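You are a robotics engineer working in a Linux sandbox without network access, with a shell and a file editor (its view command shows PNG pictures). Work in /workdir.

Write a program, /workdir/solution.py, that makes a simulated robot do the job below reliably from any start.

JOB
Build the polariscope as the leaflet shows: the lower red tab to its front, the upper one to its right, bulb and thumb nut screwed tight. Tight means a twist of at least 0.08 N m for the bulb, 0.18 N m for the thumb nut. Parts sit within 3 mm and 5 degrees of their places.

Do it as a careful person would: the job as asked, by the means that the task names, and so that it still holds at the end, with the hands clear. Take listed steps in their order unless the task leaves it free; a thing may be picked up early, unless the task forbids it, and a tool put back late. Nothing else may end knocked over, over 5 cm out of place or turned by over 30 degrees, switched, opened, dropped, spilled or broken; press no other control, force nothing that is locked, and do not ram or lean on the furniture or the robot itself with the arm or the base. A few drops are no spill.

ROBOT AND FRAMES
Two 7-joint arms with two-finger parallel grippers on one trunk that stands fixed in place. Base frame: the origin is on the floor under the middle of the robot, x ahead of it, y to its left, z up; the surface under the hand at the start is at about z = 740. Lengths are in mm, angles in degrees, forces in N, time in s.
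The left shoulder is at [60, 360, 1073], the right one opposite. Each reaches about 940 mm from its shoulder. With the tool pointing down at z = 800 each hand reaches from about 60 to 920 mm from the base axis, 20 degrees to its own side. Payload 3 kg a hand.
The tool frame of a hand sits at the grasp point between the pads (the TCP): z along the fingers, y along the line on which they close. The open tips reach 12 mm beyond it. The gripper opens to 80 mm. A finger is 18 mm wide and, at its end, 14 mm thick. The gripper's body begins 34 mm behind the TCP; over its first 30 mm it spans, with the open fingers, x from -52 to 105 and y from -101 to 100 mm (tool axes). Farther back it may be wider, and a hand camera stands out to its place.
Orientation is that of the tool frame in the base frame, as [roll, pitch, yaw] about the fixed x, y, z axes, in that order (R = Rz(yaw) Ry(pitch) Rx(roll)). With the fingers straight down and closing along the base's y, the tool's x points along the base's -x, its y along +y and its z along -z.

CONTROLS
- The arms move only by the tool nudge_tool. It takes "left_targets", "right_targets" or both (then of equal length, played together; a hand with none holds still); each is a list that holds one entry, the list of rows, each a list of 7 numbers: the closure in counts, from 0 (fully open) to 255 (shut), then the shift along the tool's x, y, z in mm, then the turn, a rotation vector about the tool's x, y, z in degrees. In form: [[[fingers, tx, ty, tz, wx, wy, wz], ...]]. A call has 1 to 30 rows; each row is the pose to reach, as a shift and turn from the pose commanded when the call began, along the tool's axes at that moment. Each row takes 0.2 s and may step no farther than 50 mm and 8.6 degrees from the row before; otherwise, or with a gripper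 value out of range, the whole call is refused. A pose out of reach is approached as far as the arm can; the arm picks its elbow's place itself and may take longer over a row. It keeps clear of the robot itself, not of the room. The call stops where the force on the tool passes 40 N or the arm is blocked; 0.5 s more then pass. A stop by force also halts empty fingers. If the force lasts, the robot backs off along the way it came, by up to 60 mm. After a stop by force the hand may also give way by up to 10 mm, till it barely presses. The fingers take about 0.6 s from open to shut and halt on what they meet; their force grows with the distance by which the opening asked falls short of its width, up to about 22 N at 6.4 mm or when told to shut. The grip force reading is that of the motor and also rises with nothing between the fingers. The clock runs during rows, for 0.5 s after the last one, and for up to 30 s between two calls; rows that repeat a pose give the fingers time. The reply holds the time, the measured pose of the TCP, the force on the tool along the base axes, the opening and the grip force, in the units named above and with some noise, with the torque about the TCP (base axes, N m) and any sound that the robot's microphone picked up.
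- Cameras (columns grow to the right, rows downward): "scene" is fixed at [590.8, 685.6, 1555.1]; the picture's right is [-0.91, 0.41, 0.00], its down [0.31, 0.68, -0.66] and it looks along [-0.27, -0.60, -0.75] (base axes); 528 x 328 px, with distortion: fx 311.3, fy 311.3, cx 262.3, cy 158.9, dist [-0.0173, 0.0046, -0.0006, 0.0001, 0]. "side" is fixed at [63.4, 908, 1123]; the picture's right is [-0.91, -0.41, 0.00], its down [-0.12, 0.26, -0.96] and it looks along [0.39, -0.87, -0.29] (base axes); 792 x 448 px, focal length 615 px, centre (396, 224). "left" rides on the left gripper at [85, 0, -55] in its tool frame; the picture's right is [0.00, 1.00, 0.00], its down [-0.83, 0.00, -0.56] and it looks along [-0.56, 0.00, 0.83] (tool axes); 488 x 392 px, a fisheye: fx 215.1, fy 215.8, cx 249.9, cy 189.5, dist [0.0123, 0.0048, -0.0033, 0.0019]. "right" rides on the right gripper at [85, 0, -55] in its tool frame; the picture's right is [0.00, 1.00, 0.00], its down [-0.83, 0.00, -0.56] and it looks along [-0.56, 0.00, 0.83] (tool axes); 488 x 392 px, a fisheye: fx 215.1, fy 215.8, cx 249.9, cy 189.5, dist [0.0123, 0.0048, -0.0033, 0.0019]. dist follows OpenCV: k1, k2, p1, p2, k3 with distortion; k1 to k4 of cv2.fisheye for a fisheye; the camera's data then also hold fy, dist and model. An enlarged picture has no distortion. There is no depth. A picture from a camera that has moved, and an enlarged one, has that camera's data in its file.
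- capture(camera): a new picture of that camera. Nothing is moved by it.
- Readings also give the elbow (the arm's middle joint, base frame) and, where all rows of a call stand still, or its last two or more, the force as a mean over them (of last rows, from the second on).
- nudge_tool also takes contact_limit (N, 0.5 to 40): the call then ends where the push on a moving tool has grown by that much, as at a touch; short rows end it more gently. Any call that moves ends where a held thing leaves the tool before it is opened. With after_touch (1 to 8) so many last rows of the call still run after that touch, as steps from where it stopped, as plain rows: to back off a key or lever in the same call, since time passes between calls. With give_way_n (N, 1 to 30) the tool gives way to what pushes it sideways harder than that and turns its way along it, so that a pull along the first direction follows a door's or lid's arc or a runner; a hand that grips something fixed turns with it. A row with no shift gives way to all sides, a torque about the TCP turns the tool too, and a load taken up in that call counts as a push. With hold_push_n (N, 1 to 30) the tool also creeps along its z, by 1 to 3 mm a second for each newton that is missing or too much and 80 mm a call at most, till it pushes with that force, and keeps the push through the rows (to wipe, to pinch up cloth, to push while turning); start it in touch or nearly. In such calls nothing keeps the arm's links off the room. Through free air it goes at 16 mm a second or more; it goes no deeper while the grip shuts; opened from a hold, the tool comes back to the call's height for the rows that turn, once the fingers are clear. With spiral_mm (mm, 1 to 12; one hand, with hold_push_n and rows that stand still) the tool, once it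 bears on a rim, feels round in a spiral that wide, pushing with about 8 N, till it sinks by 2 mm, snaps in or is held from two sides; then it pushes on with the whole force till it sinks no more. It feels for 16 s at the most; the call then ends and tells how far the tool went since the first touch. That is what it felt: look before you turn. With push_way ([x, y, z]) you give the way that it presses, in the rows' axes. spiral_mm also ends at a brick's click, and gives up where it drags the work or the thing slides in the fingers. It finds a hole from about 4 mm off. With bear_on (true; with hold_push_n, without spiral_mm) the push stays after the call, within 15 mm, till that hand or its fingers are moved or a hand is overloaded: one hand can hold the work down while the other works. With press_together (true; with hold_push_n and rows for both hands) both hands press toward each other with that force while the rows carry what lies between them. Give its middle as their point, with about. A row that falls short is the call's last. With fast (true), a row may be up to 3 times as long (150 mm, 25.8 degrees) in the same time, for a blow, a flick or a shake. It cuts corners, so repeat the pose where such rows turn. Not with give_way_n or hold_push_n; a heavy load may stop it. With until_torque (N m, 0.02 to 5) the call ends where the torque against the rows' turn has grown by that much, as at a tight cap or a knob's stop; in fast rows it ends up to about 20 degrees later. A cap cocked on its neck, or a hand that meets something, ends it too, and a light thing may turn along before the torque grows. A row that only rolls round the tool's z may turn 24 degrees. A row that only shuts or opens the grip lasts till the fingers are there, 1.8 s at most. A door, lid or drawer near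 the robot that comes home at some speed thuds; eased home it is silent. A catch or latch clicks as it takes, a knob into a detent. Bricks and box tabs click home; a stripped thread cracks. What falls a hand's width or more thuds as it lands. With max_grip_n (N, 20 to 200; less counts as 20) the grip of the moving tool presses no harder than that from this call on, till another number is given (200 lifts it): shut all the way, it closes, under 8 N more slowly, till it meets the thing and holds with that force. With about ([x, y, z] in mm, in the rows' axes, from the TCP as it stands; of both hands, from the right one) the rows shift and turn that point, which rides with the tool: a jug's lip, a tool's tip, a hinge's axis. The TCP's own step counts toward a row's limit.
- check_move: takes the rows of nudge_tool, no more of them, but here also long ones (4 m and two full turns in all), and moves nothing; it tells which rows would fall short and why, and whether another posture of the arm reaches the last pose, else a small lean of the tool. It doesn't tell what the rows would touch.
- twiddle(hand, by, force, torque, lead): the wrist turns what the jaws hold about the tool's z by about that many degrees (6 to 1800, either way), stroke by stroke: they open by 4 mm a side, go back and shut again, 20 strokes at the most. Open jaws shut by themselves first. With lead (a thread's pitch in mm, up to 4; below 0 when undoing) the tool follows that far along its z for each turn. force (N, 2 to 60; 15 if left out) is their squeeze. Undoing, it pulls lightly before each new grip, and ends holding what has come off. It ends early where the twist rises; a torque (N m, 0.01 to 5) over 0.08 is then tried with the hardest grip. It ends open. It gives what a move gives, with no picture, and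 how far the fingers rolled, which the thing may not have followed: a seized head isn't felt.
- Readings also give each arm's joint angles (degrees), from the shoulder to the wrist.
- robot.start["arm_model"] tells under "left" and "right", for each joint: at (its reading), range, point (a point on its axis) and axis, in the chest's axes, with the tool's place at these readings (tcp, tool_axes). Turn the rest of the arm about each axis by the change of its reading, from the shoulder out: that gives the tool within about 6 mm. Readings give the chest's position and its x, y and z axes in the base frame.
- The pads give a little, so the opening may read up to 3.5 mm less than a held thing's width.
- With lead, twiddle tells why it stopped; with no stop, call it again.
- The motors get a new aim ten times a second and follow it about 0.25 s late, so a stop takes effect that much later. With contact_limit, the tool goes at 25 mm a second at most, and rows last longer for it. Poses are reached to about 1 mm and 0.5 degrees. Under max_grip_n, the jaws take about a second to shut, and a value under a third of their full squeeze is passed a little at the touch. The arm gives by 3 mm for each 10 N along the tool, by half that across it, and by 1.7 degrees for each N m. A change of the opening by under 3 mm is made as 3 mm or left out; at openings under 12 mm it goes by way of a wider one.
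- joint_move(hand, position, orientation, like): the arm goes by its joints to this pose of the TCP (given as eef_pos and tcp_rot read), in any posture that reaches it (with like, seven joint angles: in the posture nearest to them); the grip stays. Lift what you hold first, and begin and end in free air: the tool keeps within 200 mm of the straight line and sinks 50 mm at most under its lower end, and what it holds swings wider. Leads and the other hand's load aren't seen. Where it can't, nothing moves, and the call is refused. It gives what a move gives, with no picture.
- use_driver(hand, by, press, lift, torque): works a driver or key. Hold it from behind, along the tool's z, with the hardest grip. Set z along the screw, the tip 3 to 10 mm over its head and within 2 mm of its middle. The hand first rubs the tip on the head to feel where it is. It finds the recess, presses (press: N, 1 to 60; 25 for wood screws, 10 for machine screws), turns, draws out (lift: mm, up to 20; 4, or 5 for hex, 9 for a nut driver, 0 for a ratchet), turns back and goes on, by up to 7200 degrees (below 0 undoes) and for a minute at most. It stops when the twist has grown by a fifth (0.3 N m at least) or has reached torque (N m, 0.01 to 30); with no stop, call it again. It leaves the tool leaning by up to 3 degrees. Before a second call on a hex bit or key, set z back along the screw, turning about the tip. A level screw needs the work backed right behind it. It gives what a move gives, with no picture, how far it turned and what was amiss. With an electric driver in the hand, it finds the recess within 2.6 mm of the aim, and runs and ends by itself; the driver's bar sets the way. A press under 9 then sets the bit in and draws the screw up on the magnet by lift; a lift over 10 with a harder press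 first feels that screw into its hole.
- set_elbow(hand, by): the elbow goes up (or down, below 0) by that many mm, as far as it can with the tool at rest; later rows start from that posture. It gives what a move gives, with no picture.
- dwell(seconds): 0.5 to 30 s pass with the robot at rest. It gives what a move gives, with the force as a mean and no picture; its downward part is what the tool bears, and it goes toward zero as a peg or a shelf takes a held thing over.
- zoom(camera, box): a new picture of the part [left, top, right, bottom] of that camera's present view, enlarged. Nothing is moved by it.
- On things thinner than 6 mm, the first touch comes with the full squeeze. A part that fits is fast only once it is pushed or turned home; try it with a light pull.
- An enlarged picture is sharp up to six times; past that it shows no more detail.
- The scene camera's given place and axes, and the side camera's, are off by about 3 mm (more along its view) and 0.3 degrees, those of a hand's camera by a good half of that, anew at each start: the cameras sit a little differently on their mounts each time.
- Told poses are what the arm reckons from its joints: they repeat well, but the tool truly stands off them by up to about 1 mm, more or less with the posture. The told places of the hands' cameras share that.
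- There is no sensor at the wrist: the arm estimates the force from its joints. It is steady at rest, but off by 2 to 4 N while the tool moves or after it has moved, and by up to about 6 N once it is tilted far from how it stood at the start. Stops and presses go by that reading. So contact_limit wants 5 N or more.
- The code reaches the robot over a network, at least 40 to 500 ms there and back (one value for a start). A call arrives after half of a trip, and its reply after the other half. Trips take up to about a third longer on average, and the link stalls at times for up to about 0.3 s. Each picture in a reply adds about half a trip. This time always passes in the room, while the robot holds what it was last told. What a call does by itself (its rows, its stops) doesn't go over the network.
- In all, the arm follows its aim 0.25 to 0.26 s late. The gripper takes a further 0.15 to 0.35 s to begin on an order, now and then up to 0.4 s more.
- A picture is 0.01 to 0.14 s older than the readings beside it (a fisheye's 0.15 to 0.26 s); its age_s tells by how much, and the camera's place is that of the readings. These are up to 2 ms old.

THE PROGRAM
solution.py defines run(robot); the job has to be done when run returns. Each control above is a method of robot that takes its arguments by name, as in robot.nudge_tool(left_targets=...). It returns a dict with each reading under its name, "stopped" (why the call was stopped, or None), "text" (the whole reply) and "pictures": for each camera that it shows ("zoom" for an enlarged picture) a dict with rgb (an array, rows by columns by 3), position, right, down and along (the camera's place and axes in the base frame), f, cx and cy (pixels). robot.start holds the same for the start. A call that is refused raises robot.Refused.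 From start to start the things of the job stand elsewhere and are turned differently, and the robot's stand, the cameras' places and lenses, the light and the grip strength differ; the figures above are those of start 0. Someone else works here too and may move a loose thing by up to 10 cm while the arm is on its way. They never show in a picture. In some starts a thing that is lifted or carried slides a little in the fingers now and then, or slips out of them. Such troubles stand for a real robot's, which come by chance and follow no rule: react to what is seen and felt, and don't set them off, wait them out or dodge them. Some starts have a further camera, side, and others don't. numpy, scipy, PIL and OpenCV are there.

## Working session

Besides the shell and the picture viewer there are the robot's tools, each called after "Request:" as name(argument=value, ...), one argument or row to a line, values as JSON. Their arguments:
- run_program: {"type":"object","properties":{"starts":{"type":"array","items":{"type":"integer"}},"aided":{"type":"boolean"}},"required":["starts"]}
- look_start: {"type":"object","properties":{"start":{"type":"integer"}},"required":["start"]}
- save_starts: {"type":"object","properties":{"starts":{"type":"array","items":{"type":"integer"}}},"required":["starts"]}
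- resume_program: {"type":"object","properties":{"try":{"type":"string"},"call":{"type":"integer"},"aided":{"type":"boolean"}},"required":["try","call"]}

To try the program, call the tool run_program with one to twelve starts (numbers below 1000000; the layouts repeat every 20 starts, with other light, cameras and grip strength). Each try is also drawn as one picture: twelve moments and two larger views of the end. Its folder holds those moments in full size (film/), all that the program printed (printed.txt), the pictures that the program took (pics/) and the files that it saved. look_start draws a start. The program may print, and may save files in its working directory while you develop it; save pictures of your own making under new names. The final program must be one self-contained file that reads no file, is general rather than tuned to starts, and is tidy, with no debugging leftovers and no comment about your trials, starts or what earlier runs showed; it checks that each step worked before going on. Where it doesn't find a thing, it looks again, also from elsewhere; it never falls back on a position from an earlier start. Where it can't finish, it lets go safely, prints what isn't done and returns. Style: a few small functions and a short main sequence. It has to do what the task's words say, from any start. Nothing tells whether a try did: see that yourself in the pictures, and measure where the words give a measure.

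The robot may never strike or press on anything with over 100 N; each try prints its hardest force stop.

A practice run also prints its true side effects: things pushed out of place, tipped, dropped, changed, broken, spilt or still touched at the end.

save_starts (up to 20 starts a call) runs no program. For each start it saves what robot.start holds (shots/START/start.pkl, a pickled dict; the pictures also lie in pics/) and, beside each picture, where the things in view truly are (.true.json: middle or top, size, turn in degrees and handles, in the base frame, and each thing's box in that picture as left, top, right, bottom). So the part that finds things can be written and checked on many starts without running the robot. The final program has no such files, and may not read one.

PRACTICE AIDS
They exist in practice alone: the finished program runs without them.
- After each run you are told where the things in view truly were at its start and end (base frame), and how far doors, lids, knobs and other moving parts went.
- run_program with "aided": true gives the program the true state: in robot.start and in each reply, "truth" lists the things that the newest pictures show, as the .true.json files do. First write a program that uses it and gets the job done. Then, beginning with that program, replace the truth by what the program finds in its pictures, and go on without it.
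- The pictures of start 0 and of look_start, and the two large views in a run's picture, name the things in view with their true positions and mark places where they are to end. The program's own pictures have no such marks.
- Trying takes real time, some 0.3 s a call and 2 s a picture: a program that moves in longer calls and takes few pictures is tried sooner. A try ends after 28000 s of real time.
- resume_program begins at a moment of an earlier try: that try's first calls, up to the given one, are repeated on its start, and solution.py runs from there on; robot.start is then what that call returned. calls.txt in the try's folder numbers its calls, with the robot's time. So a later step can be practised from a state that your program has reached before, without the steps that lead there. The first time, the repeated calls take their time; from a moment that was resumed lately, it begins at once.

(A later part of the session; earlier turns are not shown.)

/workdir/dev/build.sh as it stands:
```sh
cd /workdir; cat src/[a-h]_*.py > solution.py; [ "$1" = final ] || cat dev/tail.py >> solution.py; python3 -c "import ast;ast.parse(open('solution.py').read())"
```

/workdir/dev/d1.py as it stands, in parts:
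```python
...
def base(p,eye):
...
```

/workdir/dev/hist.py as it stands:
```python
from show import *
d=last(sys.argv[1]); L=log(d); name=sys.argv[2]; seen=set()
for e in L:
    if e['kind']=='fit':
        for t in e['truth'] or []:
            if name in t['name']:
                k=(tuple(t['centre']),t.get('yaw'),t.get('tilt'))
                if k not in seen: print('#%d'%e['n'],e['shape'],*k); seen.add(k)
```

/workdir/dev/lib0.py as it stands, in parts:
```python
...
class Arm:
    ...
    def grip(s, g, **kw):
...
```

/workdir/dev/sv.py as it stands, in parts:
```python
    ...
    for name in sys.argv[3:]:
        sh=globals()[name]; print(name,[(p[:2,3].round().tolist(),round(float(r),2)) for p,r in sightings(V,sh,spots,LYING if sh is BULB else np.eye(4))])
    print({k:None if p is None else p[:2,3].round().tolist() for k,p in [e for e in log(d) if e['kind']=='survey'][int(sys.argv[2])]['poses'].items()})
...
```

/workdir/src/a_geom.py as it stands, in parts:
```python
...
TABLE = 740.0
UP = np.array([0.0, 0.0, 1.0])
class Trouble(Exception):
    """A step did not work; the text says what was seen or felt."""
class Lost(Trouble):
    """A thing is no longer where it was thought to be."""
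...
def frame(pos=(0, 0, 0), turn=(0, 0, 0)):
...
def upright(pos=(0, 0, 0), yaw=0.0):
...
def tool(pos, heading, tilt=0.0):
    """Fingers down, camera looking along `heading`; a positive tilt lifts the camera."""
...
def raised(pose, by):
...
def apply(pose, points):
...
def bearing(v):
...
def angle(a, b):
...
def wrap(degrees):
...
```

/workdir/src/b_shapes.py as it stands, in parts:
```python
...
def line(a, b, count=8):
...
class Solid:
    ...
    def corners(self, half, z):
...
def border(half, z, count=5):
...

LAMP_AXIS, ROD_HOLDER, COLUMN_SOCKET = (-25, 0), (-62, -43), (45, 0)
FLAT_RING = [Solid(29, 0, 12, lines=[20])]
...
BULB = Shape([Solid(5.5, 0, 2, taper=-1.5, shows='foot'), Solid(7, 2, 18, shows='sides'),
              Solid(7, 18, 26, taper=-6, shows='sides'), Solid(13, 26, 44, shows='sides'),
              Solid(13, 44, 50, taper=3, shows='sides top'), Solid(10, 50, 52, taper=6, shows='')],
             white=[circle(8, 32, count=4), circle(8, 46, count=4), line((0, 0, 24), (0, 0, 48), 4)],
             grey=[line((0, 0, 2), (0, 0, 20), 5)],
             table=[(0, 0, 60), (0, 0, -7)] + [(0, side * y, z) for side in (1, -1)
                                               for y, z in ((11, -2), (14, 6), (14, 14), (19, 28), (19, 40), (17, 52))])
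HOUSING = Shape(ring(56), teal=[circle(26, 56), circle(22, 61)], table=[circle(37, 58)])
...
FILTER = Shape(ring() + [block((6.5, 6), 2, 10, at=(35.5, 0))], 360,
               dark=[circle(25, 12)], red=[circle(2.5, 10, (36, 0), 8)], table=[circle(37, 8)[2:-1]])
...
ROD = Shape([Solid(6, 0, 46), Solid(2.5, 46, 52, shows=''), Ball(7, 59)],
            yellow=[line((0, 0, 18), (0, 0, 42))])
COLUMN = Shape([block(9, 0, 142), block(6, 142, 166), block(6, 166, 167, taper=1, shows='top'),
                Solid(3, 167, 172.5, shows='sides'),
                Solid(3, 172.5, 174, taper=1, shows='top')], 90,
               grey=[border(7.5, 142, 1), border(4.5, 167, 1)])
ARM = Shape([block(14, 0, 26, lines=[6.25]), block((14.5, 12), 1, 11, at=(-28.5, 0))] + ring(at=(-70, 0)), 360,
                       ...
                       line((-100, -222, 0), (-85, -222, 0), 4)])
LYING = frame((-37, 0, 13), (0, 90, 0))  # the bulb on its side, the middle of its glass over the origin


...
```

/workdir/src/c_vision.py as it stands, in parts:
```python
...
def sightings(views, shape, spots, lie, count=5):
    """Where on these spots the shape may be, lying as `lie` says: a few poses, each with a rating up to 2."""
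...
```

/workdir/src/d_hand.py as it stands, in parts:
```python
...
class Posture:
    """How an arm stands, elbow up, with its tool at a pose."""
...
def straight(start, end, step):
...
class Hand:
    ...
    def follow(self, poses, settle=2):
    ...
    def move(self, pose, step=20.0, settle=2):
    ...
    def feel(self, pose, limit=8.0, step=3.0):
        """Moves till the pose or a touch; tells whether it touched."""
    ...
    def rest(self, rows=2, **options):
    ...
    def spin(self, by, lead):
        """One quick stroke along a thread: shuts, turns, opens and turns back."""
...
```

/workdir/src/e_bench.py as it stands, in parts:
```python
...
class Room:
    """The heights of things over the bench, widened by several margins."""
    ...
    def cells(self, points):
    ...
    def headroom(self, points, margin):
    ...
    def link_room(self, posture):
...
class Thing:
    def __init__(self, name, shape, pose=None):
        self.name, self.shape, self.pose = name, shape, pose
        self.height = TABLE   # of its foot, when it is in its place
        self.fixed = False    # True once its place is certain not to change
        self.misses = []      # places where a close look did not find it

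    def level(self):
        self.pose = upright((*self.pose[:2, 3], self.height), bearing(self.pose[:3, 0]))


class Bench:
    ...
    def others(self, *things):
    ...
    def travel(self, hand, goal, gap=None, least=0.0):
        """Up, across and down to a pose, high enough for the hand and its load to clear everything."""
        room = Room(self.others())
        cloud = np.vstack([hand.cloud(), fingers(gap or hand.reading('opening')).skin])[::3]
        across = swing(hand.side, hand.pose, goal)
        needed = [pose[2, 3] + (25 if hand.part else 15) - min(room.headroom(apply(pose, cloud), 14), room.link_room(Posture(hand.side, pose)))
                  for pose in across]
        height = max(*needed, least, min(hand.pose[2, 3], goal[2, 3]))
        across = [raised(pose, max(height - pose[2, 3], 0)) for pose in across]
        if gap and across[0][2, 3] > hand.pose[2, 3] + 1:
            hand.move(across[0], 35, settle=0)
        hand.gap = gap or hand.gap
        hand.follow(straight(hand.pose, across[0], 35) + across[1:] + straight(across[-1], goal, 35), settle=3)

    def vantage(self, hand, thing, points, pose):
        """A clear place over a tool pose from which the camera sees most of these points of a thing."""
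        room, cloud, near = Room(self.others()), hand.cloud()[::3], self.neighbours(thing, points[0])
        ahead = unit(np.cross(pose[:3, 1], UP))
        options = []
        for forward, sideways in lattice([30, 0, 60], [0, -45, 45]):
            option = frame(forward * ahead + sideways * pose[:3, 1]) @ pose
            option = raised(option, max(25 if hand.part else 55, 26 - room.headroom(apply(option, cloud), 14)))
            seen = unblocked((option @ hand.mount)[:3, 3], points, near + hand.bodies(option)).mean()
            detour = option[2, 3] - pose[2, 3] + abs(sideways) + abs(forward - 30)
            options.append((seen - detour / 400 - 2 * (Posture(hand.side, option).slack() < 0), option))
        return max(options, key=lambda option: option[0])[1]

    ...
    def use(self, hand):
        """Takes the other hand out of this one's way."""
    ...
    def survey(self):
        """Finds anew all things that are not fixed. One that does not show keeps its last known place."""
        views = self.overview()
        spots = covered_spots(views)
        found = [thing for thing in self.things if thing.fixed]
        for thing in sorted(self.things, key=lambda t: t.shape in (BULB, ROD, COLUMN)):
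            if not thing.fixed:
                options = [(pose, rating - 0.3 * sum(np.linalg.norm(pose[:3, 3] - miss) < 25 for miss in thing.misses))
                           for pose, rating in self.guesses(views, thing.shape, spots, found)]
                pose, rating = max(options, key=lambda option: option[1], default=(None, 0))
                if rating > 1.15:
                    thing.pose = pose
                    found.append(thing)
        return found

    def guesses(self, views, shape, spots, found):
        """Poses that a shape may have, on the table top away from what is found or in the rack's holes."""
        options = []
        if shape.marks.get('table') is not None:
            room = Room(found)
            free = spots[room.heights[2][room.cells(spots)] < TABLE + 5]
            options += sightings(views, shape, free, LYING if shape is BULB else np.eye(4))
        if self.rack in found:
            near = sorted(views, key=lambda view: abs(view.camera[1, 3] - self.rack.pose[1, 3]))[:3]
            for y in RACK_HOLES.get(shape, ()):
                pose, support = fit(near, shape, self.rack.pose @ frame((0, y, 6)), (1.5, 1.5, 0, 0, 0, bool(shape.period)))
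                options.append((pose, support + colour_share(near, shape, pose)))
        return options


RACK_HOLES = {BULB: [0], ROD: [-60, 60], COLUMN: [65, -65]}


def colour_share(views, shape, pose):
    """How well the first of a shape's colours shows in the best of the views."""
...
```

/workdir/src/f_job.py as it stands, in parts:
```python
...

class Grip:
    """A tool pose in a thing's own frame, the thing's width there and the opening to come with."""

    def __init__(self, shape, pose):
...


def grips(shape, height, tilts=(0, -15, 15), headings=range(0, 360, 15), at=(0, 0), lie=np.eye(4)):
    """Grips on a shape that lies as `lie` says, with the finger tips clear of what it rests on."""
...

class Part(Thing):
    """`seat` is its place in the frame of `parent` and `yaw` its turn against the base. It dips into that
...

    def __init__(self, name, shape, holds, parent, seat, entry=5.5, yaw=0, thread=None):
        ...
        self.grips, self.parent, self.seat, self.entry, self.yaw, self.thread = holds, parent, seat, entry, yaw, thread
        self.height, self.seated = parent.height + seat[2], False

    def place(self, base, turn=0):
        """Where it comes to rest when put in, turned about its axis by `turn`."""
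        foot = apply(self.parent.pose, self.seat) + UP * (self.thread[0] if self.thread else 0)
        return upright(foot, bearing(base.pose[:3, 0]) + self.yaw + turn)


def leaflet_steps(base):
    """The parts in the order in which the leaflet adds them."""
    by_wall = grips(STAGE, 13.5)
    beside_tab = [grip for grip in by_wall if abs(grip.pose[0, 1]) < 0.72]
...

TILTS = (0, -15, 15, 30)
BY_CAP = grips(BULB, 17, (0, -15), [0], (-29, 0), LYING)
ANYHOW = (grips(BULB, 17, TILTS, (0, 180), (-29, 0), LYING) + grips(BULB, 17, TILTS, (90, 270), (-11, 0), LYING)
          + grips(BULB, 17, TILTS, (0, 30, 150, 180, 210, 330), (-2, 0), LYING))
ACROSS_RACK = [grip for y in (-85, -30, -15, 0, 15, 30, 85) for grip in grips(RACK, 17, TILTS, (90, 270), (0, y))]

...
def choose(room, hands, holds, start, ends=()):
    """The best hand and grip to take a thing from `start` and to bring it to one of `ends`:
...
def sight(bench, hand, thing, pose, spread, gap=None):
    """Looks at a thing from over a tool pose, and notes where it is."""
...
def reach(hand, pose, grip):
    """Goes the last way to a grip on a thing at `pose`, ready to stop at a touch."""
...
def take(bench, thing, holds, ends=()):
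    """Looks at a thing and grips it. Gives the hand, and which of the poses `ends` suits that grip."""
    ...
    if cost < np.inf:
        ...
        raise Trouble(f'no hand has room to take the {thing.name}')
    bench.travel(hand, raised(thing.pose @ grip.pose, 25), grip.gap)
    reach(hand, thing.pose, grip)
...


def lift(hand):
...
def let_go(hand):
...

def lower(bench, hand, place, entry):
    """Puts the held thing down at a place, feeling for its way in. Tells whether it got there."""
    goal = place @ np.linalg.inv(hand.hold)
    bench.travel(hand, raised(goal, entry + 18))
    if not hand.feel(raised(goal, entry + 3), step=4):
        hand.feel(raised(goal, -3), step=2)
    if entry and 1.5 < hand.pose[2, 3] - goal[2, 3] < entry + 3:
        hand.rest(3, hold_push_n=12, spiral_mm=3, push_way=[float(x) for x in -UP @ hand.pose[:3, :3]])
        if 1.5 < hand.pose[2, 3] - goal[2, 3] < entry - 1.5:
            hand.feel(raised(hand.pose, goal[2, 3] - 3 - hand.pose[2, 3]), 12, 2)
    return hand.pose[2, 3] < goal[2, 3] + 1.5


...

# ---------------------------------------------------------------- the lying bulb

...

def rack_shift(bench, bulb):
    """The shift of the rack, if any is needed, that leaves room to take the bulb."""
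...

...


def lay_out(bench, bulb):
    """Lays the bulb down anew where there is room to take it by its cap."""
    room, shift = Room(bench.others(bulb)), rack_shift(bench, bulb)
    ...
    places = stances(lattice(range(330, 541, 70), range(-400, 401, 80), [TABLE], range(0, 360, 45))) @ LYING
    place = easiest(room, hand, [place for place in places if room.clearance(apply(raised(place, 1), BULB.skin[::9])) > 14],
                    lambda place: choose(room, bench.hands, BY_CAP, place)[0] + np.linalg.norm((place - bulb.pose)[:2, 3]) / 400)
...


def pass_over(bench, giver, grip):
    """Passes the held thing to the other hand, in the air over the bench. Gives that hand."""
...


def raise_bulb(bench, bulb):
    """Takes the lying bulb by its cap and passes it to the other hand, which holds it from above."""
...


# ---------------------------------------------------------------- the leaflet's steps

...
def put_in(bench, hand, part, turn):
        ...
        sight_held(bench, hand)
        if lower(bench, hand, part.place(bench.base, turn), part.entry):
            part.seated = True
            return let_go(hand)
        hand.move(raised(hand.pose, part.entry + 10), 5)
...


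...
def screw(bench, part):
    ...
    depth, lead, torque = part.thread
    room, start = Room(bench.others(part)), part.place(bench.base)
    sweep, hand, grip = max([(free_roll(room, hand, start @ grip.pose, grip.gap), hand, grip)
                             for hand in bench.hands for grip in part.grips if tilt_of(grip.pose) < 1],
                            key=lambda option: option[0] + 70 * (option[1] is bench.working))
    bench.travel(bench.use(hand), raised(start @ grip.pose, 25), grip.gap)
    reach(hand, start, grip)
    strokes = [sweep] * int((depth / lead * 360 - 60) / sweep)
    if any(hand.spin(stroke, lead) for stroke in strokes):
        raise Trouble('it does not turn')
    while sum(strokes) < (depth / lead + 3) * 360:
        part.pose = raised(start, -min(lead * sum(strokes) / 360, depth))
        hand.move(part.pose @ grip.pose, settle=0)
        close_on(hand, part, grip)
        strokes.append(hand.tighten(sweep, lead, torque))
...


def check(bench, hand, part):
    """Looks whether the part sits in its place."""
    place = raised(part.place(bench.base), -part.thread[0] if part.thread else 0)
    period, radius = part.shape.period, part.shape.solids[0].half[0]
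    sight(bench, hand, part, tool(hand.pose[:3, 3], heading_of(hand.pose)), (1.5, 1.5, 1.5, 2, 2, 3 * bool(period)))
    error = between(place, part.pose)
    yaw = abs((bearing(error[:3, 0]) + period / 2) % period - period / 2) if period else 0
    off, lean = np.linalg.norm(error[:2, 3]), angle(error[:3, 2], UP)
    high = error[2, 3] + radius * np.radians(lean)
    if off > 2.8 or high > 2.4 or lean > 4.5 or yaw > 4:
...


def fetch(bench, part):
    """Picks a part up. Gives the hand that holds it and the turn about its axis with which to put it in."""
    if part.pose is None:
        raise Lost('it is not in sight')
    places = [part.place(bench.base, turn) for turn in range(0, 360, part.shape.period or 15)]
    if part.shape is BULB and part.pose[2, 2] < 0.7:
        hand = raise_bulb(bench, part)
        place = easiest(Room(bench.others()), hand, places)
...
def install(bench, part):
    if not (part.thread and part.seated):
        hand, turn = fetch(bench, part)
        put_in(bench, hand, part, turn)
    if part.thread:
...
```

```bash
cd /workdir; cp -r src /tmp/src_024; python3 - <<'E'
def sub(p,*pairs):
    s=open(p).read()
    for a,b in pairs:
        assert s.count(a)==1,(p,s.count(a),a)
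        s=s.replace(a,b)
    open(p,'w').write(s)
sub('src/b_shapes.py',
("""            yellow=[line((0, 0, 18), (0, 0, 42))])""",
"""            yellow=[line((0, 0, 18), (0, 0, 42))], table=beside((13, 8), (13, 24), (13, 40), (0, -7), (0, 74)))"""),
("""               grey=[border(7.5, 142, 1), border(4.5, 167, 1)])""",
"""               grey=[border(4.5, 167, 1), line((0, 0, 0), (0, 0, 165), 14)],
               table=beside((18, 10), (18, 50), (18, 90), (18, 130), (14, 158), (0, -10), (0, 183)))"""),
("""             table=[(0, 0, 60), (0, 0, -7)] + [(0, side * y, z) for side in (1, -1)
                                               for y, z in ((11, -2), (14, 6), (14, 14), (19, 28), (19, 40), (17, 52))])""",
"""             table=beside((11, -2), (14, 6), (14, 14), (19, 28), (19, 40), (17, 52), (0, 60), (0, -7)))"""),
("""LAMP_AXIS, ROD_HOLDER""",'''def beside(*spots):
    """Points to both sides of a lying thing, each given by its distance from the axis and its place along it."""
    return [(0, side, z) for y, z in spots for side in {y, -y}]


LAMP_AXIS, ROD_HOLDER'''),
("""LYING = frame((-37, 0, 13), (0, 90, 0))  # the bulb on its side, the middle of its glass over the origin
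""","""LYING = {BULB: frame((-37, 0, 13), (0, 90, 0)), ROD: frame((-30, 0, 6.5), (0, 90, 0)),
         COLUMN: frame((-80, 0, 9), (0, 90, 0))}
RACK_HOLES = {BULB: [0], ROD: [-60, 60], COLUMN: [65, -65]}
"""))
sub('src/e_bench.py',
("""RACK_HOLES = {BULB: [0], ROD: [-60, 60], COLUMN: [65, -65]}


""",""),
('''        """Up, across and down to a pose, high enough for the hand and its load to clear everything."""
''','''        """Up, across and down to a pose, clear of everything. A load is raised only where it has to be."""
'''),
("""        needed = [pose[2, 3] + (25 if hand.part else 15) - min(room.headroom(apply(pose, cloud), 14), room.link_room(Posture(hand.side, pose)))
                  for pose in across]
        height = max(*needed, least, min(hand.pose[2, 3], goal[2, 3]))
        across = [raised(pose, max(height - pose[2, 3], 0)) for pose in across]
""","""        spare = [min(room.headroom(apply(pose, cloud), 14), room.link_room(Posture(hand.side, pose))) for pose in across]
        needed = [pose[2, 3] - room_left + (25 if hand.part else 15) for pose, room_left in zip(across, spare)]
        foresight, least = 3 if hand.part else len(across), max(least, min(hand.pose[2, 3], goal[2, 3]))
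        across = [raised(pose, max(*needed[:i + foresight], least, pose[2, 3]) - pose[2, 3]) for i, pose in enumerate(across)]
"""),
("""        hand.follow(straight(hand.pose, across[0], 35) + across[1:] + straight(across[-1], goal, 35), settle=3)
""","""        corners = [hand.pose, *across, goal]
        hand.follow([pose for start, end in zip(corners, corners[1:]) for pose in straight(start, end, 40)], settle=3)
"""),
("""        options = []
        if shape.marks.get('table') is not None:
            room = Room(found)
            free = spots[room.heights[2][room.cells(spots)] < TABLE + 5]
            options += sightings(views, shape, free, LYING if shape is BULB else np.eye(4))
""","""        room = Room(found)
        free = spots[room.heights[2][room.cells(spots)] < TABLE + 5]
        options = sightings(views, shape, free, LYING.get(shape, np.eye(4)))
"""),
("key=lambda t: t.shape in (BULB, ROD, COLUMN))","key=lambda t: t.shape in LYING)"),
)
sub('src/f_job.py',
('''        self.height, self.seated = parent.height + seat[2], False
''','''        self.home, self.strokes = parent.home + seat, []
'''),
('''bearing(base.pose[:3, 0]) + self.yaw + turn)
''','''bearing(base.pose[:3, 0]) + self.yaw + turn)

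    def stray(self, base):
        """The level way from its seat, which has some play, to where the leaflet wants it."""
        return (apply(base.pose, self.home) - apply(self.parent.pose, self.seat)) * (1, 1, 0)
'''),
("""BY_CAP = grips(BULB, 17, (0, -15), [0], (-29, 0), LYING)
ANYHOW = (grips(BULB, 17, TILTS, (0, 180), (-29, 0), LYING) + grips(BULB, 17, TILTS, (90, 270), (-11, 0), LYING)
          + grips(BULB, 17, TILTS, (0, 30, 150, 180, 210, 330), (-2, 0), LYING))
""","""BY_FOOT = {BULB: lying_grips(BULB, [8], (0, -15), [0]), ROD: lying_grips(ROD, [10], (0, -15), [0]),
           COLUMN: lying_grips(COLUMN, (60, 80, 100), (0, -15), [0])}
BY_HEAD = {shape: Grip(shape, tool((0, 0, z), 180)) for shape, z in ((BULB, 40), (ROD, 62), (COLUMN, 157))}
ANYHOW = {BULB: (lying_grips(BULB, [8]) + lying_grips(BULB, [26], headings=(90, 270))
                 + lying_grips(BULB, [35], headings=(0, 30, 150, 180, 210, 330))),
          ROD: lying_grips(ROD, (10, 23, 36)), COLUMN: lying_grips(COLUMN, (40, 60, 80, 100, 120))}
"""),
("""TILTS = (0, -15, 15, 30)
""",""),
("""class Grip:""","""TILTS = (0, -15, 15, 30)


class Grip:"""),
("""class Part(Thing):""",'''def lying_grips(shape, spots, tilts=TILTS, headings=(0, 180)):
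    """Grips on a lying shape at these distances from its foot."""
    lie = LYING[shape]
    return [grip for z in spots for grip in grips(shape, lie[2, 3] + 4, tilts, headings, (lie[0, 3] + z, 0), lie)]


class Part(Thing):'''),
("bench.travel(hand, raised(thing.pose @ grip.pose, 25), grip.gap)","bench.travel(hand, raised(thing.pose @ grip.pose, 35), grip.gap)"),
('''def lower(bench, hand, place, entry):
    """Puts the held thing down at a place, feeling for its way in. Tells whether it got there."""
''','''def lower(bench, hand, place, entry, drift=(0, 0, 0)):
    """Puts the held thing down at a place, feeling for its way in, and moves it aside by `drift` as it enters.
    Tells whether it got there."""
'''),
("""        hand.feel(raised(goal, -3), step=2)
    if entry and 1.5 < hand.pose[2, 3] - goal[2, 3] < entry + 3:
        hand.rest(3, hold_push_n=12, spiral_mm=3, push_way=[float(x) for x in -UP @ hand.pose[:3, :3]])
        if 1.5 < hand.pose[2, 3] - goal[2, 3] < entry - 1.5:
            hand.feel(raised(hand.pose, goal[2, 3] - 3 - hand.pose[2, 3]), 12, 2)
    return hand.pose[2, 3] < goal[2, 3] + 1.5
""","""        hand.feel(frame(drift) @ raised(goal, -3), step=2)
    for more in ({}, {'spiral_mm': 3}, {}):
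        if entry and 1.5 < hand.pose[2, 3] - goal[2, 3] < entry + 3:
            hand.rest(6, hold_push_n=10, push_way=[float(x) for x in -UP @ hand.pose[:3, :3]], **more)
    return hand.pose[2, 3] < goal[2, 3] + 1.5
"""),
("# ---------------------------------------------------------------- the lying bulb","# ---------------------------------------------------------------- parts that lie on their side"),
)
s=open('src/f_job.py').read()
a=s.index('def rack_shift'); b=s.index('def pass_over')
t=s[a:b].replace('bulb','part').replace('ANYHOW','ANYHOW[part.shape]').replace('BY_CAP','BY_FOOT[part.shape]').replace('@ LYING','@ LYING[part.shape]').replace('BULB.skin','part.shape.skin').replace('by its cap','by its foot')
s=s[:a]+t+s[b:]
a=s.index('def raise_bulb'); b=s.index("# ---------------------------------------------------------------- the leaflet's steps")
s=s[:a]+'''def stand_up(bench, part):
    """Takes a lying part by its foot and passes it to the other hand, which holds it by its head."""
    if choose(Room(bench.others(part)), bench.hands, BY_FOOT[part.shape], part.pose)[0] > 4:
        lay_out(bench, part)
    hand, _ = take(bench, part, BY_FOOT[part.shape])
    lift(hand)
    return pass_over(bench, hand, BY_HEAD[part.shape])


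'''+s[b:]
open('src/f_job.py','w').write(s)
sub('src/f_job.py',
("""    if part.shape is BULB and part.pose[2, 2] < 0.7:
        hand = raise_bulb(bench, part)""","""    if part.pose[2, 2] < 0.7:
        hand = stand_up(bench, part)"""),
("""        if lower(bench, hand, part.place(bench.base, turn), part.entry):
            part.seated = True
""","""        drift = np.clip(1.3 * part.stray(bench.base), -2.2, 2.2) * (part.thread is None)
        if lower(bench, hand, part.place(bench.base, turn), part.entry, drift):
            part.strokes = []
"""),
("""    bench.travel(bench.use(hand), raised(start @ grip.pose, 25), grip.gap)
    reach(hand, start, grip)
    strokes = [sweep] * int((depth / lead * 360 - 60) / sweep)
    if any(hand.spin(stroke, lead) for stroke in strokes):
        raise Trouble('it does not turn')
    while sum(strokes) < (depth / lead + 3) * 360:
        part.pose = raised(start, -min(lead * sum(strokes) / 360, depth))
        hand.move(part.pose @ grip.pose, settle=0)
""","""    def now():
        return raised(start, -min(lead * sum(strokes) / 360, depth))

    bench.travel(bench.use(hand), raised(start @ grip.pose, 25), grip.gap)
    reach(hand, now(), grip)
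    while sum(strokes) + sweep < depth / lead * 360 - 60:
        strokes.append(sweep)
        if hand.spin(sweep, lead):
            raise Trouble('it does not turn')
    while sum(strokes) < (depth / lead + 3) * 360:
        hand.move(now() @ grip.pose, settle=0)
"""),
("    room, start = Room(bench.others(part)), part.place(bench.base)\n","    room, start, strokes = Room(bench.others(part)), part.place(bench.base), part.strokes\n"),
("""    def now():""","""
    def now():"""),
("""    off, lean = np.linalg.norm(error[:2, 3]), angle(error[:3, 2], UP)
""","""    aside = (part.pose - place)[:2, 3]
    off = min(np.linalg.norm(aside), np.linalg.norm(aside - part.stray(bench.base)[:2]))
    lean = angle(error[:3, 2], UP)
"""),
("""def fetch(bench, part):""",'''def true_up(bench, hand, part):
    """Looks whether a filter has kept its turn under the ring on it, and turns it back if not."""
    for _ in range(3):
        sight(bench, hand, part, tool(apply(part.pose, (0, 0, 14)), 0), (1.5, 1.5, 0.5, 0.2, 0.2, 5))
        astray = wrap(bearing(part.pose[:3, 0]) - bearing(part.place(bench.base)[:3, 0]))
        part.level()
        if abs(astray) < 3:
            return
        hand, _ = take(bench, part, part.grips)
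        hand.move(part.pose @ upright(yaw=-astray) @ np.linalg.inv(hand.hold))
        let_go(hand)
    raise Trouble(f'the tab of the {part.name} does not stay in its place')


def fetch(bench, part):'''),
("""    if not (part.thread and part.seated):
        hand, turn = fetch(bench, part)
""","""    if part.pose is None:
        raise Lost('it is not in sight')
    if not part.thread or np.linalg.norm((part.pose - part.place(bench.base))[:3, 3]) > 15:
        hand, turn = fetch(bench, part)
"""),
("""with which to put it in.\"\"\"
    if part.pose is None:
        raise Lost('it is not in sight')
""","""with which to put it in.\"\"\"
"""),
("""    check(bench, hand, part)


def free""","""    check(bench, hand, part)
    if part.parent.shape is FILTER:
        true_up(bench, hand, part.parent)


def free"""),
)
sub('src/e_bench.py',
("        self.height = TABLE   # of its foot, when it is in its place\n","        self.home = np.zeros(3)   # where its foot belongs, in the frame of the polariscope's base\n"),
("        self.fixed = False    # True","        self.fixed = False        # True"),
("        self.misses = []      # places","        self.misses = []          # places"),
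("self.height), bearing","TABLE + self.home[2]), bearing"),
)
E
grep -n "LYING\|BY_CAP\|ANYHOW" dev/*.py | cut -c1-160
```

```text
dev/det.py:18:        for P,like in sightings(V,sh,spots,LYING if k=='lying' else np.eye(4)):
dev/det2.py:8:    F=sightings(V,BULB,spots,LYING); print(d,[(np.linalg.norm(apply(P,(0,0,37))-apply(Q,(0,0,37))).round(1),round(angle(P[:3,2],Q[:3,2])),r.round(
dev/plan.py:27:            t1=time.time(); sh=rack_shift(b,p); ld=[b.rack]+b.in_rack(); r2=Room(b.others(p,*ld)+[Thing('',t.shape,frame(sh)@t.pose) for t in ld]
dev/plan8.py:9:            g=np.linalg.inv(LYING)@tool((x,0,18),h,t); G.append((g,hand_cloud(span(BULB,g)+13),(x,h,t)))
dev/plan9.py:13:        g=np.linalg.inv(LYING)@tool((2,0,17),0,T)
dev/plan9.py:17:        pick=min((room.cost(k,upright((x,y,740),h)@LYING@g,c),x,y,h) for x in range(300,560,60) for y in range(-400,401,80) for h in range(0,360
dev/sv.py:16:        sh=globals()[name]; print(name,[(p[:2,3].round().tolist(),round(float(r),2)) for p,r in sightings(V,sh,spots,LYING if sh is BULB else np.ey
```

```bash
cd /workdir; python3 - <<'E'
p='src/f_job.py'; s=open(p).read()
a='''                            key=lambda option: option[0] + 70 * (option[1] is bench.working))
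'''
assert a in s
s=s.replace(a,a+'''    if sweep < 45:
        raise Trouble('no hand has room to turn it')
''')
open(p,'w').write(s)
E
sed -i 's/ANYHOW,/ANYHOW[p.shape],/' dev/plan.py; sed -i 's/LYING if sh is BULB else np.eye(4)/LYING.get(sh,np.eye(4))/' dev/sv.py; sh dev/build.sh; python3 dev/plan.py 12 14; cat > dev/res.py <<'E'
"""errors of the parts against base-relative places, from the last truth of aided runs"""
from show import *
NOM={'lamp housing':(-25,0),'diffuser ring':(-25,0),'stage ring':(-25,0),'magnifier ring':(-25,0),'square column':(45,0),'thumb nut':(45,0),'filter arm':(2.5,0)}
for d in sorted(glob.glob('runs/%s_*'%sys.argv[1]),key=lambda d:int(d.split('start')[1])):
    L=log(d); T={}
    for e in L:
        for t in (e.get('truth') or []):
            n=t['name']
            if 'polarising' in n:
                if t['centre'][2]<800: continue
                n='upper' if t['centre'][2]>900 else 'lower'
            T[n]=t
    b=np.array(T['bulb']['centre'][:2])+(25,0); out=[]
    for n,o in list(NOM.items())+[('lower',(-31.5,0)),('upper',(-25,-6.5))]:
        if n in T: out.append('%s %+.0f%+.0f'%(n.split()[-1][:3] if 'ring' not in n else n[:3],*(np.array(T[n]['centre'][:2])-b-o))+(' y%d'%T[n]['yaw'] if n in('lower','upper') else ''))
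    print(d[5:],' '.join(out))
E
python3 dev/res.py 024
```

```text
12 3s bulb 3.8 r z40 t10 c8>22 | sweep [120, 45] | rod 4.9 r z62 t0 c22>4 | sweep [165, 165] | upper filter 4.4 r z13 t0 c22>8
14 5s lying any 8.7 c2 shift [-35. -20.   0.] 2s | sweep [165, 165] | rod 2.1 r z62 t0 c22>14 | filter arm 9.4 r z16 t0 c2>14 | sweep [165, 165]
024_start2 hou +0+0 dif +1+0 sta +2+1 mag -1-2 col -1+0 nut -2-1 arm -2-1 low +2+1 y-91 upp -1-0 y-1
024_start4 hou +0+1 dif +0+1 sta +0+1 mag -2-1 col -1+0 nut -2+0 arm -2+0 low +0+2 y-90 upp -3-0 y-1
024_start6 hou +0+1 dif +0+2 sta +0+2 mag -2-1 col -1+0 nut -2+0 arm -2+0 low +0+1 y-86 upp -1-0 y-1
024_start7 hou +1+0 dif +1+0 sta +2+0 mag -2-1 col -1-1 nut -2-1 arm -2-1 low +2+0 y-90 upp -3-2 y-2
024_start8 hou +1+0 dif +1+0 sta +1+1 mag +0+0 col -1+0 nut -2+0 arm -2+0 low +2+0 y-89 upp -1+0 y0
024_start9 hou +0+0 dif +1+0 sta +2+1 mag -2+0 col -1+0 nut -2+0 arm -2+0 low +2+1 y-90 upp -2+0 y0
024_start11 hou +1+0 dif +2+0 sta +3+1 mag -1-1 col -1+0 nut -2+0 arm -2+0 low +2+1 y-90 upp -1-2 y0
024_start12 hou +1+0 dif +1+0 sta +2-1 mag -1+0 col -1+0 nut -2+0 arm -2+0 low +2+0 y-91 upp -1-0 y-2
```

Request:
run_program(
  starts=[13,14,15,16,18,19,4,9],
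  aided=true,
)

```text
start 13: the program ran to its end; ended at 179 s after 52 calls; force stops 0; side effects: none; picture: runs/025_start13/film.png
truly, at the start (base frame, mm): lamp housing middle [466.0, 97.0, 771.0], turned -32.0 degrees; diffuser ring middle [375.0, 206.0, 749.0], turned -10.0 degrees; polarising filter middle [425.0, -59.0, 749.0], turned -88.0 degrees; stage ring middle [590.0, 100.0, 746.0], turned -125.0 degrees; conoscope rod middle [653.0, -295.0, 779.0], turned -80.0 degrees; square column middle [631.0, -172.0, 833.0], turned -80.0 degrees; filter arm middle [628.0, 274.0, 753.0], turned 127.0 degrees; polarising filter middle [381.0, -399.0, 749.0], turned 154.0 degrees; magnifier ring middle [492.0, -256.0, 746.0], turned -128.0 degrees; bulb middle [642.0, -236.0, 772.0], turned -80.0 degrees; thumb nut middle [628.0, -421.0, 748.0], turned -38.0 degrees; parts rack middle [642.0, -236.0, 750.0], turned -80.0 degrees; polariscope base middle [570.0, -30.0, 775.0], turned -90.0 degrees; leaflet middle [843.0, -93.0, 873.0], turned -94.0 degrees
truly, at the end (base frame, mm): lamp housing middle [466.0, 97.0, 771.0], turned -32.0 degrees; diffuser ring middle [375.0, 206.0, 749.0], turned -10.0 degrees; polarising filter middle [425.0, -59.0, 749.0], turned -88.0 degrees; stage ring middle [590.0, 100.0, 746.0], turned -125.0 degrees; conoscope rod middle [644.0, -330.0, 779.0], turned -78.0 degrees; square column middle [614.0, -239.0, 830.0], turned -79.0 degrees; filter arm middle [628.0, 274.0, 753.0], turned 127.0 degrees; polarising filter middle [381.0, -399.0, 749.0], turned 154.0 degrees; magnifier ring middle [492.0, -256.0, 746.0], turned -128.0 degrees; bulb middle [631.0, -272.0, 772.0], turned -78.0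 degrees; thumb nut middle [628.0, -421.0, 748.0], turned -38.0 degrees; parts rack middle [631.0, -272.0, 750.0], turned -78.0 degrees
bulb: the bulb is not where it was
bulb: the bulb is not where it was
bulb: no hand has room to take the bulb
bulb: no hand has room to take the bulb
bulb: no hand has room to take the bulb
bulb: no hand has room to take the bulb
Not done: bulb, lamp housing, diffuser, lower filter, stage, rod, column, filter arm, thumb nut, upper filter, magnifier

start 14: the program ran to its end; ended at 65 s after 18 calls; force stops 0; side effects: none; picture: runs/025_start14/film.png
truly, at the start (base frame, mm): lamp housing middle [590.0, 262.0, 771.0], turned -131.0 degrees; diffuser ring middle [492.0, 271.0, 749.0], turned 50.0 degrees; polarising filter middle [391.0, -18.0, 749.0], turned 176.0 degrees; stage ring middle [619.0, 162.0, 746.0], turned -160.0 degrees; conoscope rod middle [632.0, -352.0, 779.0], turned -92.0 degrees; square column middle [637.0, -227.0, 833.0], turned -92.0 degrees; filter arm middle [601.0, 45.0, 753.0], turned -95.0 degrees; polarising filter middle [673.0, -462.0, 749.0], turned -13.0 degrees; magnifier ring middle [486.0, -226.0, 746.0], turned -151.0 degrees; bulb middle [648.0, -183.0, 753.0], turned 89.0 degrees; thumb nut middle [557.0, -423.0, 748.0], turned -121.0 degrees; parts rack middle [634.0, -292.0, 750.0], turned -92.0 degrees; polariscope base middle [570.0, -80.0, 775.0], turned -90.0 degrees
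truly, at the end (base frame, mm): lamp housing middle [590.0, 262.0, 771.0], turned -131.0 degrees; diffuser ring middle [492.0, 271.0, 749.0], turned 50.0 degrees; polarising filter middle [391.0, -18.0, 749.0], turned 176.0 degrees; stage ring middle [619.0, 162.0, 746.0], turned -160.0 degrees; conoscope rod middle [632.0, -352.0, 779.0], turned -92.0 degrees; square column middle [637.0, -227.0, 833.0], turned -92.0 degrees; filter arm middle [601.0, 45.0, 753.0], turned -95.0 degrees; polarising filter middle [673.0, -462.0, 749.0], turned -13.0 degrees; magnifier ring middle [486.0, -226.0, 746.0], turned -151.0 degrees; bulb middle [648.0, -183.0, 753.0], turned 89.0 degrees; thumb nut middle [557.0, -423.0, 748.0], turned -121.0 degrees; parts rack middle [634.0, -292.0, 750.0], turned -92.0 degrees
bulb: no hand has room to take the bulb
bulb: no hand has room to take the bulb
bulb: no hand has room to take the bulb
bulb: no hand has room to take the bulb
bulb: no hand has room to take the bulb
bulb: no hand has room to take the bulb
Not done: bulb, lamp housing, diffuser, lower filter, stage, rod, column, filter arm, thumb nut, upper filter, magnifier

start 15: the program ran to its end; ended at 684 s after 276 calls; force stops 0; side effects: none; picture: runs/025_start15/film.png
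truly, at the start (base frame, mm): lamp housing middle [516.0, 166.0, 771.0], turned -20.0 degrees; diffuser ring middle [525.0, 273.0, 749.0], turned 29.0 degrees; polarising filter middle [322.0, 75.0, 749.0], turned -24.0 degrees; stage ring middle [326.0, 234.0, 746.0], turned 162.0 degrees; conoscope rod middle [514.0, -271.0, 779.0], turned -95.0 degrees; square column middle [525.0, -147.0, 833.0], turned -95.0 degrees; filter arm middle [400.0, 395.0, 753.0], turned -173.0 degrees; polarising filter middle [300.0, -319.0, 749.0], turned 179.0 degrees; magnifier ring middle [546.0, -409.0, 746.0], turned 127.0 degrees; bulb middle [451.0, -88.0, 753.0], turned 105.0 degrees; thumb nut middle [295.0, -93.0, 748.0], turned -136.0 degrees; parts rack middle [520.0, -211.0, 750.0], turned -95.0 degrees; leaflet middle [721.0, 68.0, 873.0], turned -86.0 degrees; polariscope base middle [470.0, 20.0, 775.0], turned -90.0 degrees; sample bag middle [792.0, 415.0, 750.0], turned -96.0 degrees
truly, at the end (base frame, mm): lamp housing middle [444.0, 20.0, 805.0], turned -35.0 degrees; diffuser ring middle [445.0, 20.0, 839.0], turned -1.0 degrees; polarising filter middle [439.0, 20.0, 851.0], turned -90.0 degrees; stage ring middle [445.0, 20.0, 860.0], turned 147.0 degrees; conoscope rod middle [407.0, -23.0, 807.0], turned -75.0 degrees; square column middle [514.0, 20.0, 861.0], turned -90.0 degrees; filter arm middle [470.0, 20.0, 928.0], turned -90.0 degrees; polarising filter middle [443.0, 14.0, 936.0], turned -1.0 degrees; magnifier ring middle [444.0, 21.0, 945.0], turned 172.0 degrees; bulb middle [444.0, 20.0, 801.0], turned -2.0 degrees; thumb nut middle [512.0, 20.0, 950.0], turned 96.0 degrees; parts rack middle [520.0, -211.0, 750.0], turned -95.0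 degrees

start 16: the program ran to its end; ended at 754 s after 349 calls; force stops 0; side effects: none; picture: runs/025_start16/film.png
truly, at the start (base frame, mm): lamp housing middle [570.0, 350.0, 771.0], turned -32.0 degrees; diffuser ring middle [656.0, 205.0, 749.0], turned -36.0 degrees; polarising filter middle [375.0, 69.0, 749.0], turned -88.0 degrees; stage ring middle [462.0, 143.0, 746.0], turned -84.0 degrees; conoscope rod middle [534.0, -319.0, 779.0], turned -71.0 degrees; square column middle [493.0, -201.0, 833.0], turned -71.0 degrees; filter arm middle [408.0, 328.0, 753.0], turned 70.0 degrees; polarising filter middle [347.0, -177.0, 749.0], turned 23.0 degrees; magnifier ring middle [385.0, -74.0, 746.0], turned 162.0 degrees; bulb middle [553.0, -377.0, 753.0], turned -24.0 degrees; thumb nut middle [405.0, -354.0, 748.0], turned -132.0 degrees; parts rack middle [514.0, -263.0, 750.0], turned -71.0 degrees; leaflet middle [775.0, -136.0, 873.0], turned -79.0 degrees; polariscope base middle [520.0, -30.0, 775.0], turned -90.0 degrees
truly, at the end (base frame, mm): lamp housing middle [494.0, -30.0, 805.0], turned -76.0 degrees; diffuser ring middle [494.0, -31.0, 839.0], turned -66.0 degrees; polarising filter middle [487.0, -31.0, 851.0], turned -91.0 degrees; stage ring middle [494.0, -31.0, 860.0], turned -99.0 degrees; conoscope rod middle [457.0, -74.0, 807.0], turned -151.0 degrees; square column middle [563.0, -30.0, 861.0], turned -90.0 degrees; filter arm middle [520.0, -29.0, 929.0], turned -90.0 degrees; polarising filter middle [493.0, -35.0, 936.0], turned -1.0 degrees; magnifier ring middle [494.0, -28.0, 947.0], turned 147.0 degrees; bulb middle [494.0, -30.0, 801.0], turned -32.0 degrees; thumb nut middle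 [562.0, -29.0, 950.0], turned 62.0 degrees; parts rack middle [514.0, -263.0, 750.0], turned -71.0 degrees
magnifier: it sits 1.3 mm off and 2.8 mm high, leaning by 3.0 and turned by 0.0 degrees
magnifier: the upper filter does not show
magnifier: the upper filter does not show
magnifier: the upper filter does not show
magnifier: the upper filter does not show
magnifier: the upper filter does not show
Not done: magnifier

start 18: the program ran to its end; ended at 669 s after 274 calls; force stops 0; side effects: none; picture: runs/025_start18/film.png
truly, at the start (base frame, mm): lamp housing middle [558.0, 142.0, 771.0], turned -166.0 degrees; diffuser ring middle [359.0, -52.0, 749.0], turned 68.0 degrees; polarising filter middle [367.0, 103.0, 749.0], turned -92.0 degrees; stage ring middle [458.0, 285.0, 746.0], turned 150.0 degrees; conoscope rod middle [550.0, -260.0, 779.0], turned -90.0 degrees; square column middle [550.0, -135.0, 833.0], turned -90.0 degrees; filter arm middle [435.0, 427.0, 753.0], turned -7.0 degrees; polarising filter middle [673.0, -334.0, 749.0], turned -77.0 degrees; magnifier ring middle [442.0, -135.0, 746.0], turned -89.0 degrees; bulb middle [651.0, 1.0, 753.0], turned -96.0 degrees; thumb nut middle [381.0, -173.0, 748.0], turned -83.0 degrees; parts rack middle [550.0, -200.0, 750.0], turned -90.0 degrees; polariscope base middle [520.0, 20.0, 775.0], turned -90.0 degrees; leaflet middle [804.0, 2.0, 873.0], turned -94.0 degrees
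truly, at the end (base frame, mm): lamp housing middle [494.0, 19.0, 805.0], turned -151.0 degrees; diffuser ring middle [494.0, 19.0, 839.0], turned 68.0 degrees; polarising filter middle [488.0, 19.0, 851.0], turned -91.0 degrees; stage ring middle [495.0, 19.0, 860.0], turned 120.0 degrees; conoscope rod middle [457.0, -23.0, 807.0], turned -75.0 degrees; square column middle [564.0, 20.0, 861.0], turned -90.0 degrees; filter arm middle [520.0, 20.0, 928.0], turned -90.0 degrees; polarising filter middle [493.0, 14.0, 935.0], turned -1.0 degrees; magnifier ring middle [494.0, 21.0, 945.0], turned -74.0 degrees; bulb middle [494.0, 20.0, 801.0], turned -30.0 degrees; thumb nut middle [562.0, 20.0, 950.0], turned -145.0 degrees; parts rack middle [550.0, -200.0, 750.0], turned -90.0 degrees

start 19: the program ran to its end; ended at 699 s after 310 calls; force stops 0; side effects: none; picture: runs/025_start19/film.png
truly, at the start (base frame, mm): lamp housing middle [626.0, 204.0, 771.0], turned 173.0 degrees; diffuser ring middle [615.0, 322.0, 749.0], turned 6.0 degrees; polarising filter middle [470.0, -71.0, 749.0], turned 89.0 degrees; stage ring middle [436.0, 206.0, 746.0], turned -69.0 degrees; conoscope rod middle [586.0, -227.0, 779.0], turned -91.0 degrees; square column middle [589.0, -102.0, 833.0], turned -91.0 degrees; filter arm middle [655.0, 470.0, 753.0], turned 11.0 degrees; polarising filter middle [396.0, 82.0, 749.0], turned 179.0 degrees; magnifier ring middle [423.0, -218.0, 746.0], turned -89.0 degrees; bulb middle [661.0, -105.0, 753.0], turned -23.0 degrees; thumb nut middle [519.0, -201.0, 748.0], turned -132.0 degrees; polariscope base middle [570.0, 70.0, 775.0], turned -90.0 degrees; parts rack middle [588.0, -167.0,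 750.0], turned -91.0 degrees; leaflet middle [811.0, 58.0, 873.0], turned -90.0 degrees; sample bag middle [892.0, 465.0, 750.0], turned -96.0 degrees
truly, at the end (base frame, mm): lamp housing middle [545.0, 70.0, 805.0], turned 158.0 degrees; diffuser ring middle [545.0, 69.0, 839.0], turned -24.0 degrees; polarising filter middle [539.0, 69.0, 851.0], turned -90.0 degrees; stage ring middle [545.0, 69.0, 860.0], turned -84.0 degrees; conoscope rod middle [507.0, 27.0, 807.0], turned -75.0 degrees; square column middle [614.0, 70.0, 861.0], turned -90.0 degrees; filter arm middle [571.0, 70.0, 928.0], turned -90.0 degrees; polarising filter middle [544.0, 64.0, 936.0], turned -1.0 degrees; magnifier ring middle [544.0, 70.0, 945.0], turned -60.0 degrees; bulb middle [545.0, 70.0, 801.0], turned -35.0 degrees; thumb nut middle [613.0, 69.0, 950.0], turned 77.0 degrees; parts rack middle [588.0, -167.0, 750.0], turned -91.0 degrees
bulb: no hand has room to take the bulb

start 4: the program ran to its end; ended at 371 s after 127 calls; force stops 0; side effects: none; picture: runs/025_start4/film.png
truly, at the start (base frame, mm): lamp housing middle [476.0, -46.0, 771.0], turned 176.0 degrees; diffuser ring middle [418.0, 226.0, 749.0], turned -155.0 degrees; polarising filter middle [508.0, 70.0, 749.0], turned 87.0 degrees; stage ring middle [610.0, 89.0, 746.0], turned -4.0 degrees; conoscope rod middle [647.0, -331.0, 779.0], turned -73.0 degrees; square column middle [609.0, -212.0, 833.0], turned -73.0 degrees; filter arm middle [629.0, 235.0, 753.0], turned -47.0 degrees; polarising filter middle [479.0, -134.0, 749.0], turned -86.0 degrees; magnifier ring middle [678.0, -474.0, 746.0], turned -129.0 degrees; bulb middle [629.0, -274.0, 772.0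], turned -73.0 degrees; thumb nut middle [573.0, -500.0, 748.0], turned -2.0 degrees; parts rack middle [629.0, -274.0, 750.0], turned -73.0 degrees; polariscope base middle [620.0, -80.0, 775.0], turned -90.0 degrees
truly, at the end (base frame, mm): lamp housing middle [400.0, 55.0, 771.0], turned -96.0 degrees; diffuser ring middle [418.0, 226.0, 749.0], turned -155.0 degrees; polarising filter middle [508.0, 70.0, 749.0], turned 87.0 degrees; stage ring middle [610.0, 89.0, 746.0], turned -4.0 degrees; conoscope rod middle [647.0, -331.0, 779.0], turned -73.0 degrees; square column middle [609.0, -212.0, 833.0], turned -73.0 degrees; filter arm middle [629.0, 235.0, 753.0], turned -47.0 degrees; polarising filter middle [479.0, -134.0, 749.0], turned -86.0 degrees; magnifier ring middle [678.0, -474.0, 746.0], turned -129.0 degrees; bulb middle [595.0, -80.0, 801.0], turned -12.0 degrees; thumb nut middle [573.0, -500.0, 748.0], turned -2.0 degrees; parts rack middle [629.0, -274.0, 750.0], turned -73.0 degrees
lamp housing: it slipped out of the fingers
lamp housing: the lamp housing is not where it was
lamp housing: the lamp housing is not where it was
lamp housing: the lamp housing is not where it was
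lamp housing: the lamp housing is not where it was
lamp housing: the lamp housing is not where it was
Not done: lamp housing, diffuser, lower filter, stage, rod, column, filter arm, thumb nut, upper filter, magnifier

start 9: the program ran to its end; ended at 644 s after 265 calls; force stops 0; side effects: none; picture: runs/025_start9/film.png
truly, at the start (base frame, mm): lamp housing middle [648.0, 297.0, 771.0], turned 130.0 degrees; diffuser ring middle [385.0, 283.0, 749.0], turned 68.0 degrees; polarising filter middle [379.0, 42.0, 749.0], turned -59.0 degrees; stage ring middle [506.0, 100.0, 746.0], turned 32.0 degrees; conoscope rod middle [530.0, -271.0, 779.0], turned -66.0 degrees; square column middle [479.0, -157.0, 833.0], turned -66.0 degrees; filter arm middle [527.0, 308.0, 753.0], turned 164.0 degrees; polarising filter middle [346.0, -59.0, 749.0], turned 175.0 degrees; magnifier ring middle [630.0, -318.0, 746.0], turned -39.0 degrees; bulb middle [505.0, -216.0, 772.0], turned -66.0 degrees; thumb nut middle [434.0, -440.0, 748.0], turned 176.0 degrees; polariscope base middle [520.0, -30.0, 775.0], turned -90.0 degrees; leaflet middle [748.0, -28.0, 873.0], turned -88.0 degrees; parts rack middle [505.0, -216.0, 750.0], turned -66.0 degrees
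truly, at the end (base frame, mm): lamp housing middle [495.0, -30.0, 805.0], turned 101.0 degrees; diffuser ring middle [495.0, -29.0, 839.0], turned 37.0 degrees; polarising filter middle [489.0, -29.0, 851.0], turned -91.0 degrees; stage ring middle [495.0, -29.0, 860.0], turned 47.0 degrees; conoscope rod middle [458.0, -73.0, 807.0], turned 17.0 degrees; square column middle [564.0, -30.0, 861.0], turned -90.0 degrees; filter arm middle [521.0, -30.0, 928.0], turned -90.0 degrees; polarising filter middle [494.0, -36.0, 936.0], turned -2.0 degrees; magnifier ring middle [495.0, -29.0, 946.0], turned 6.0 degrees; bulb middle [495.0, -30.0, 801.0], turned -12.0 degrees; thumb nut middle [563.0, -30.0, 950.0], turned 43.0 degrees; parts rack middle [505.0, -216.0, 750.0], turned -66.0 degrees
thumb nut: the thumb nut is not where it was
```

```bash
cd /workdir; python3 dev/show.py t 13 | cut -c1-150; python3 dev/hist.py 13 column; python3 dev/hist.py 13 rack; python3 dev/show.py s 13 3 4 5
```

```text
runs/025_start13
  f0 #3 pads s0.94 d[-0.3  2.8 -3.9] r[-0.  0.  0.] err[-444.   546.   295.8]
  f1 #6 pads s0.94 d[-2.3 -2.2  1.8] r[-0.  0.  0.] 
  f2 #27 BASE s0.78 d[ 1.4 -0.  -0.9] r[ 0.   0.1 -0.6] err[-0.4  0.2 -0.9]
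#27 t83 install bulb
  f3 #29 BULB s0.18 d[0.4 1.8 0.1] r[-0.  0.  0.] err[-1.6 19.5  0.1]
  TROUBLE the bulb is not where it was
#39 t111 install bulb
  f4 #41 BULB s0.33 d[0.6 1.4 0. ] r[-0.  0. -0.] err[-0.4  0.5  0. ]
  TROUBLE the bulb is not where it was
#51 t146 install bulb
#51 t146 lay_out bulb
  TROUBLE no hand has room to take the bulb
#51 t146 install bulb
#51 t146 lay_out bulb
  TROUBLE no hand has room to take the bulb
#51 t146 install bulb
#51 t146 lay_out bulb
  TROUBLE no hand has room to take the bulb
#51 t146 install bulb
#51 t146 lay_out bulb
  TROUBLE no hand has room to take the bulb
#3 pads (631.0, -172.0, 833.0) -80.0 0
#29 BULB (635.0, -217.0, 831.0) -81.0 20
#41 BULB (614.0, -239.0, 830.0) -79.0 23
#3 pads (642.0, -236.0, 750.0) -80.0 0
#29 BULB (642.0, -254.0, 750.0) -80.0 0
#41 BULB (631.0, -272.0, 750.0) -78.0 0
```

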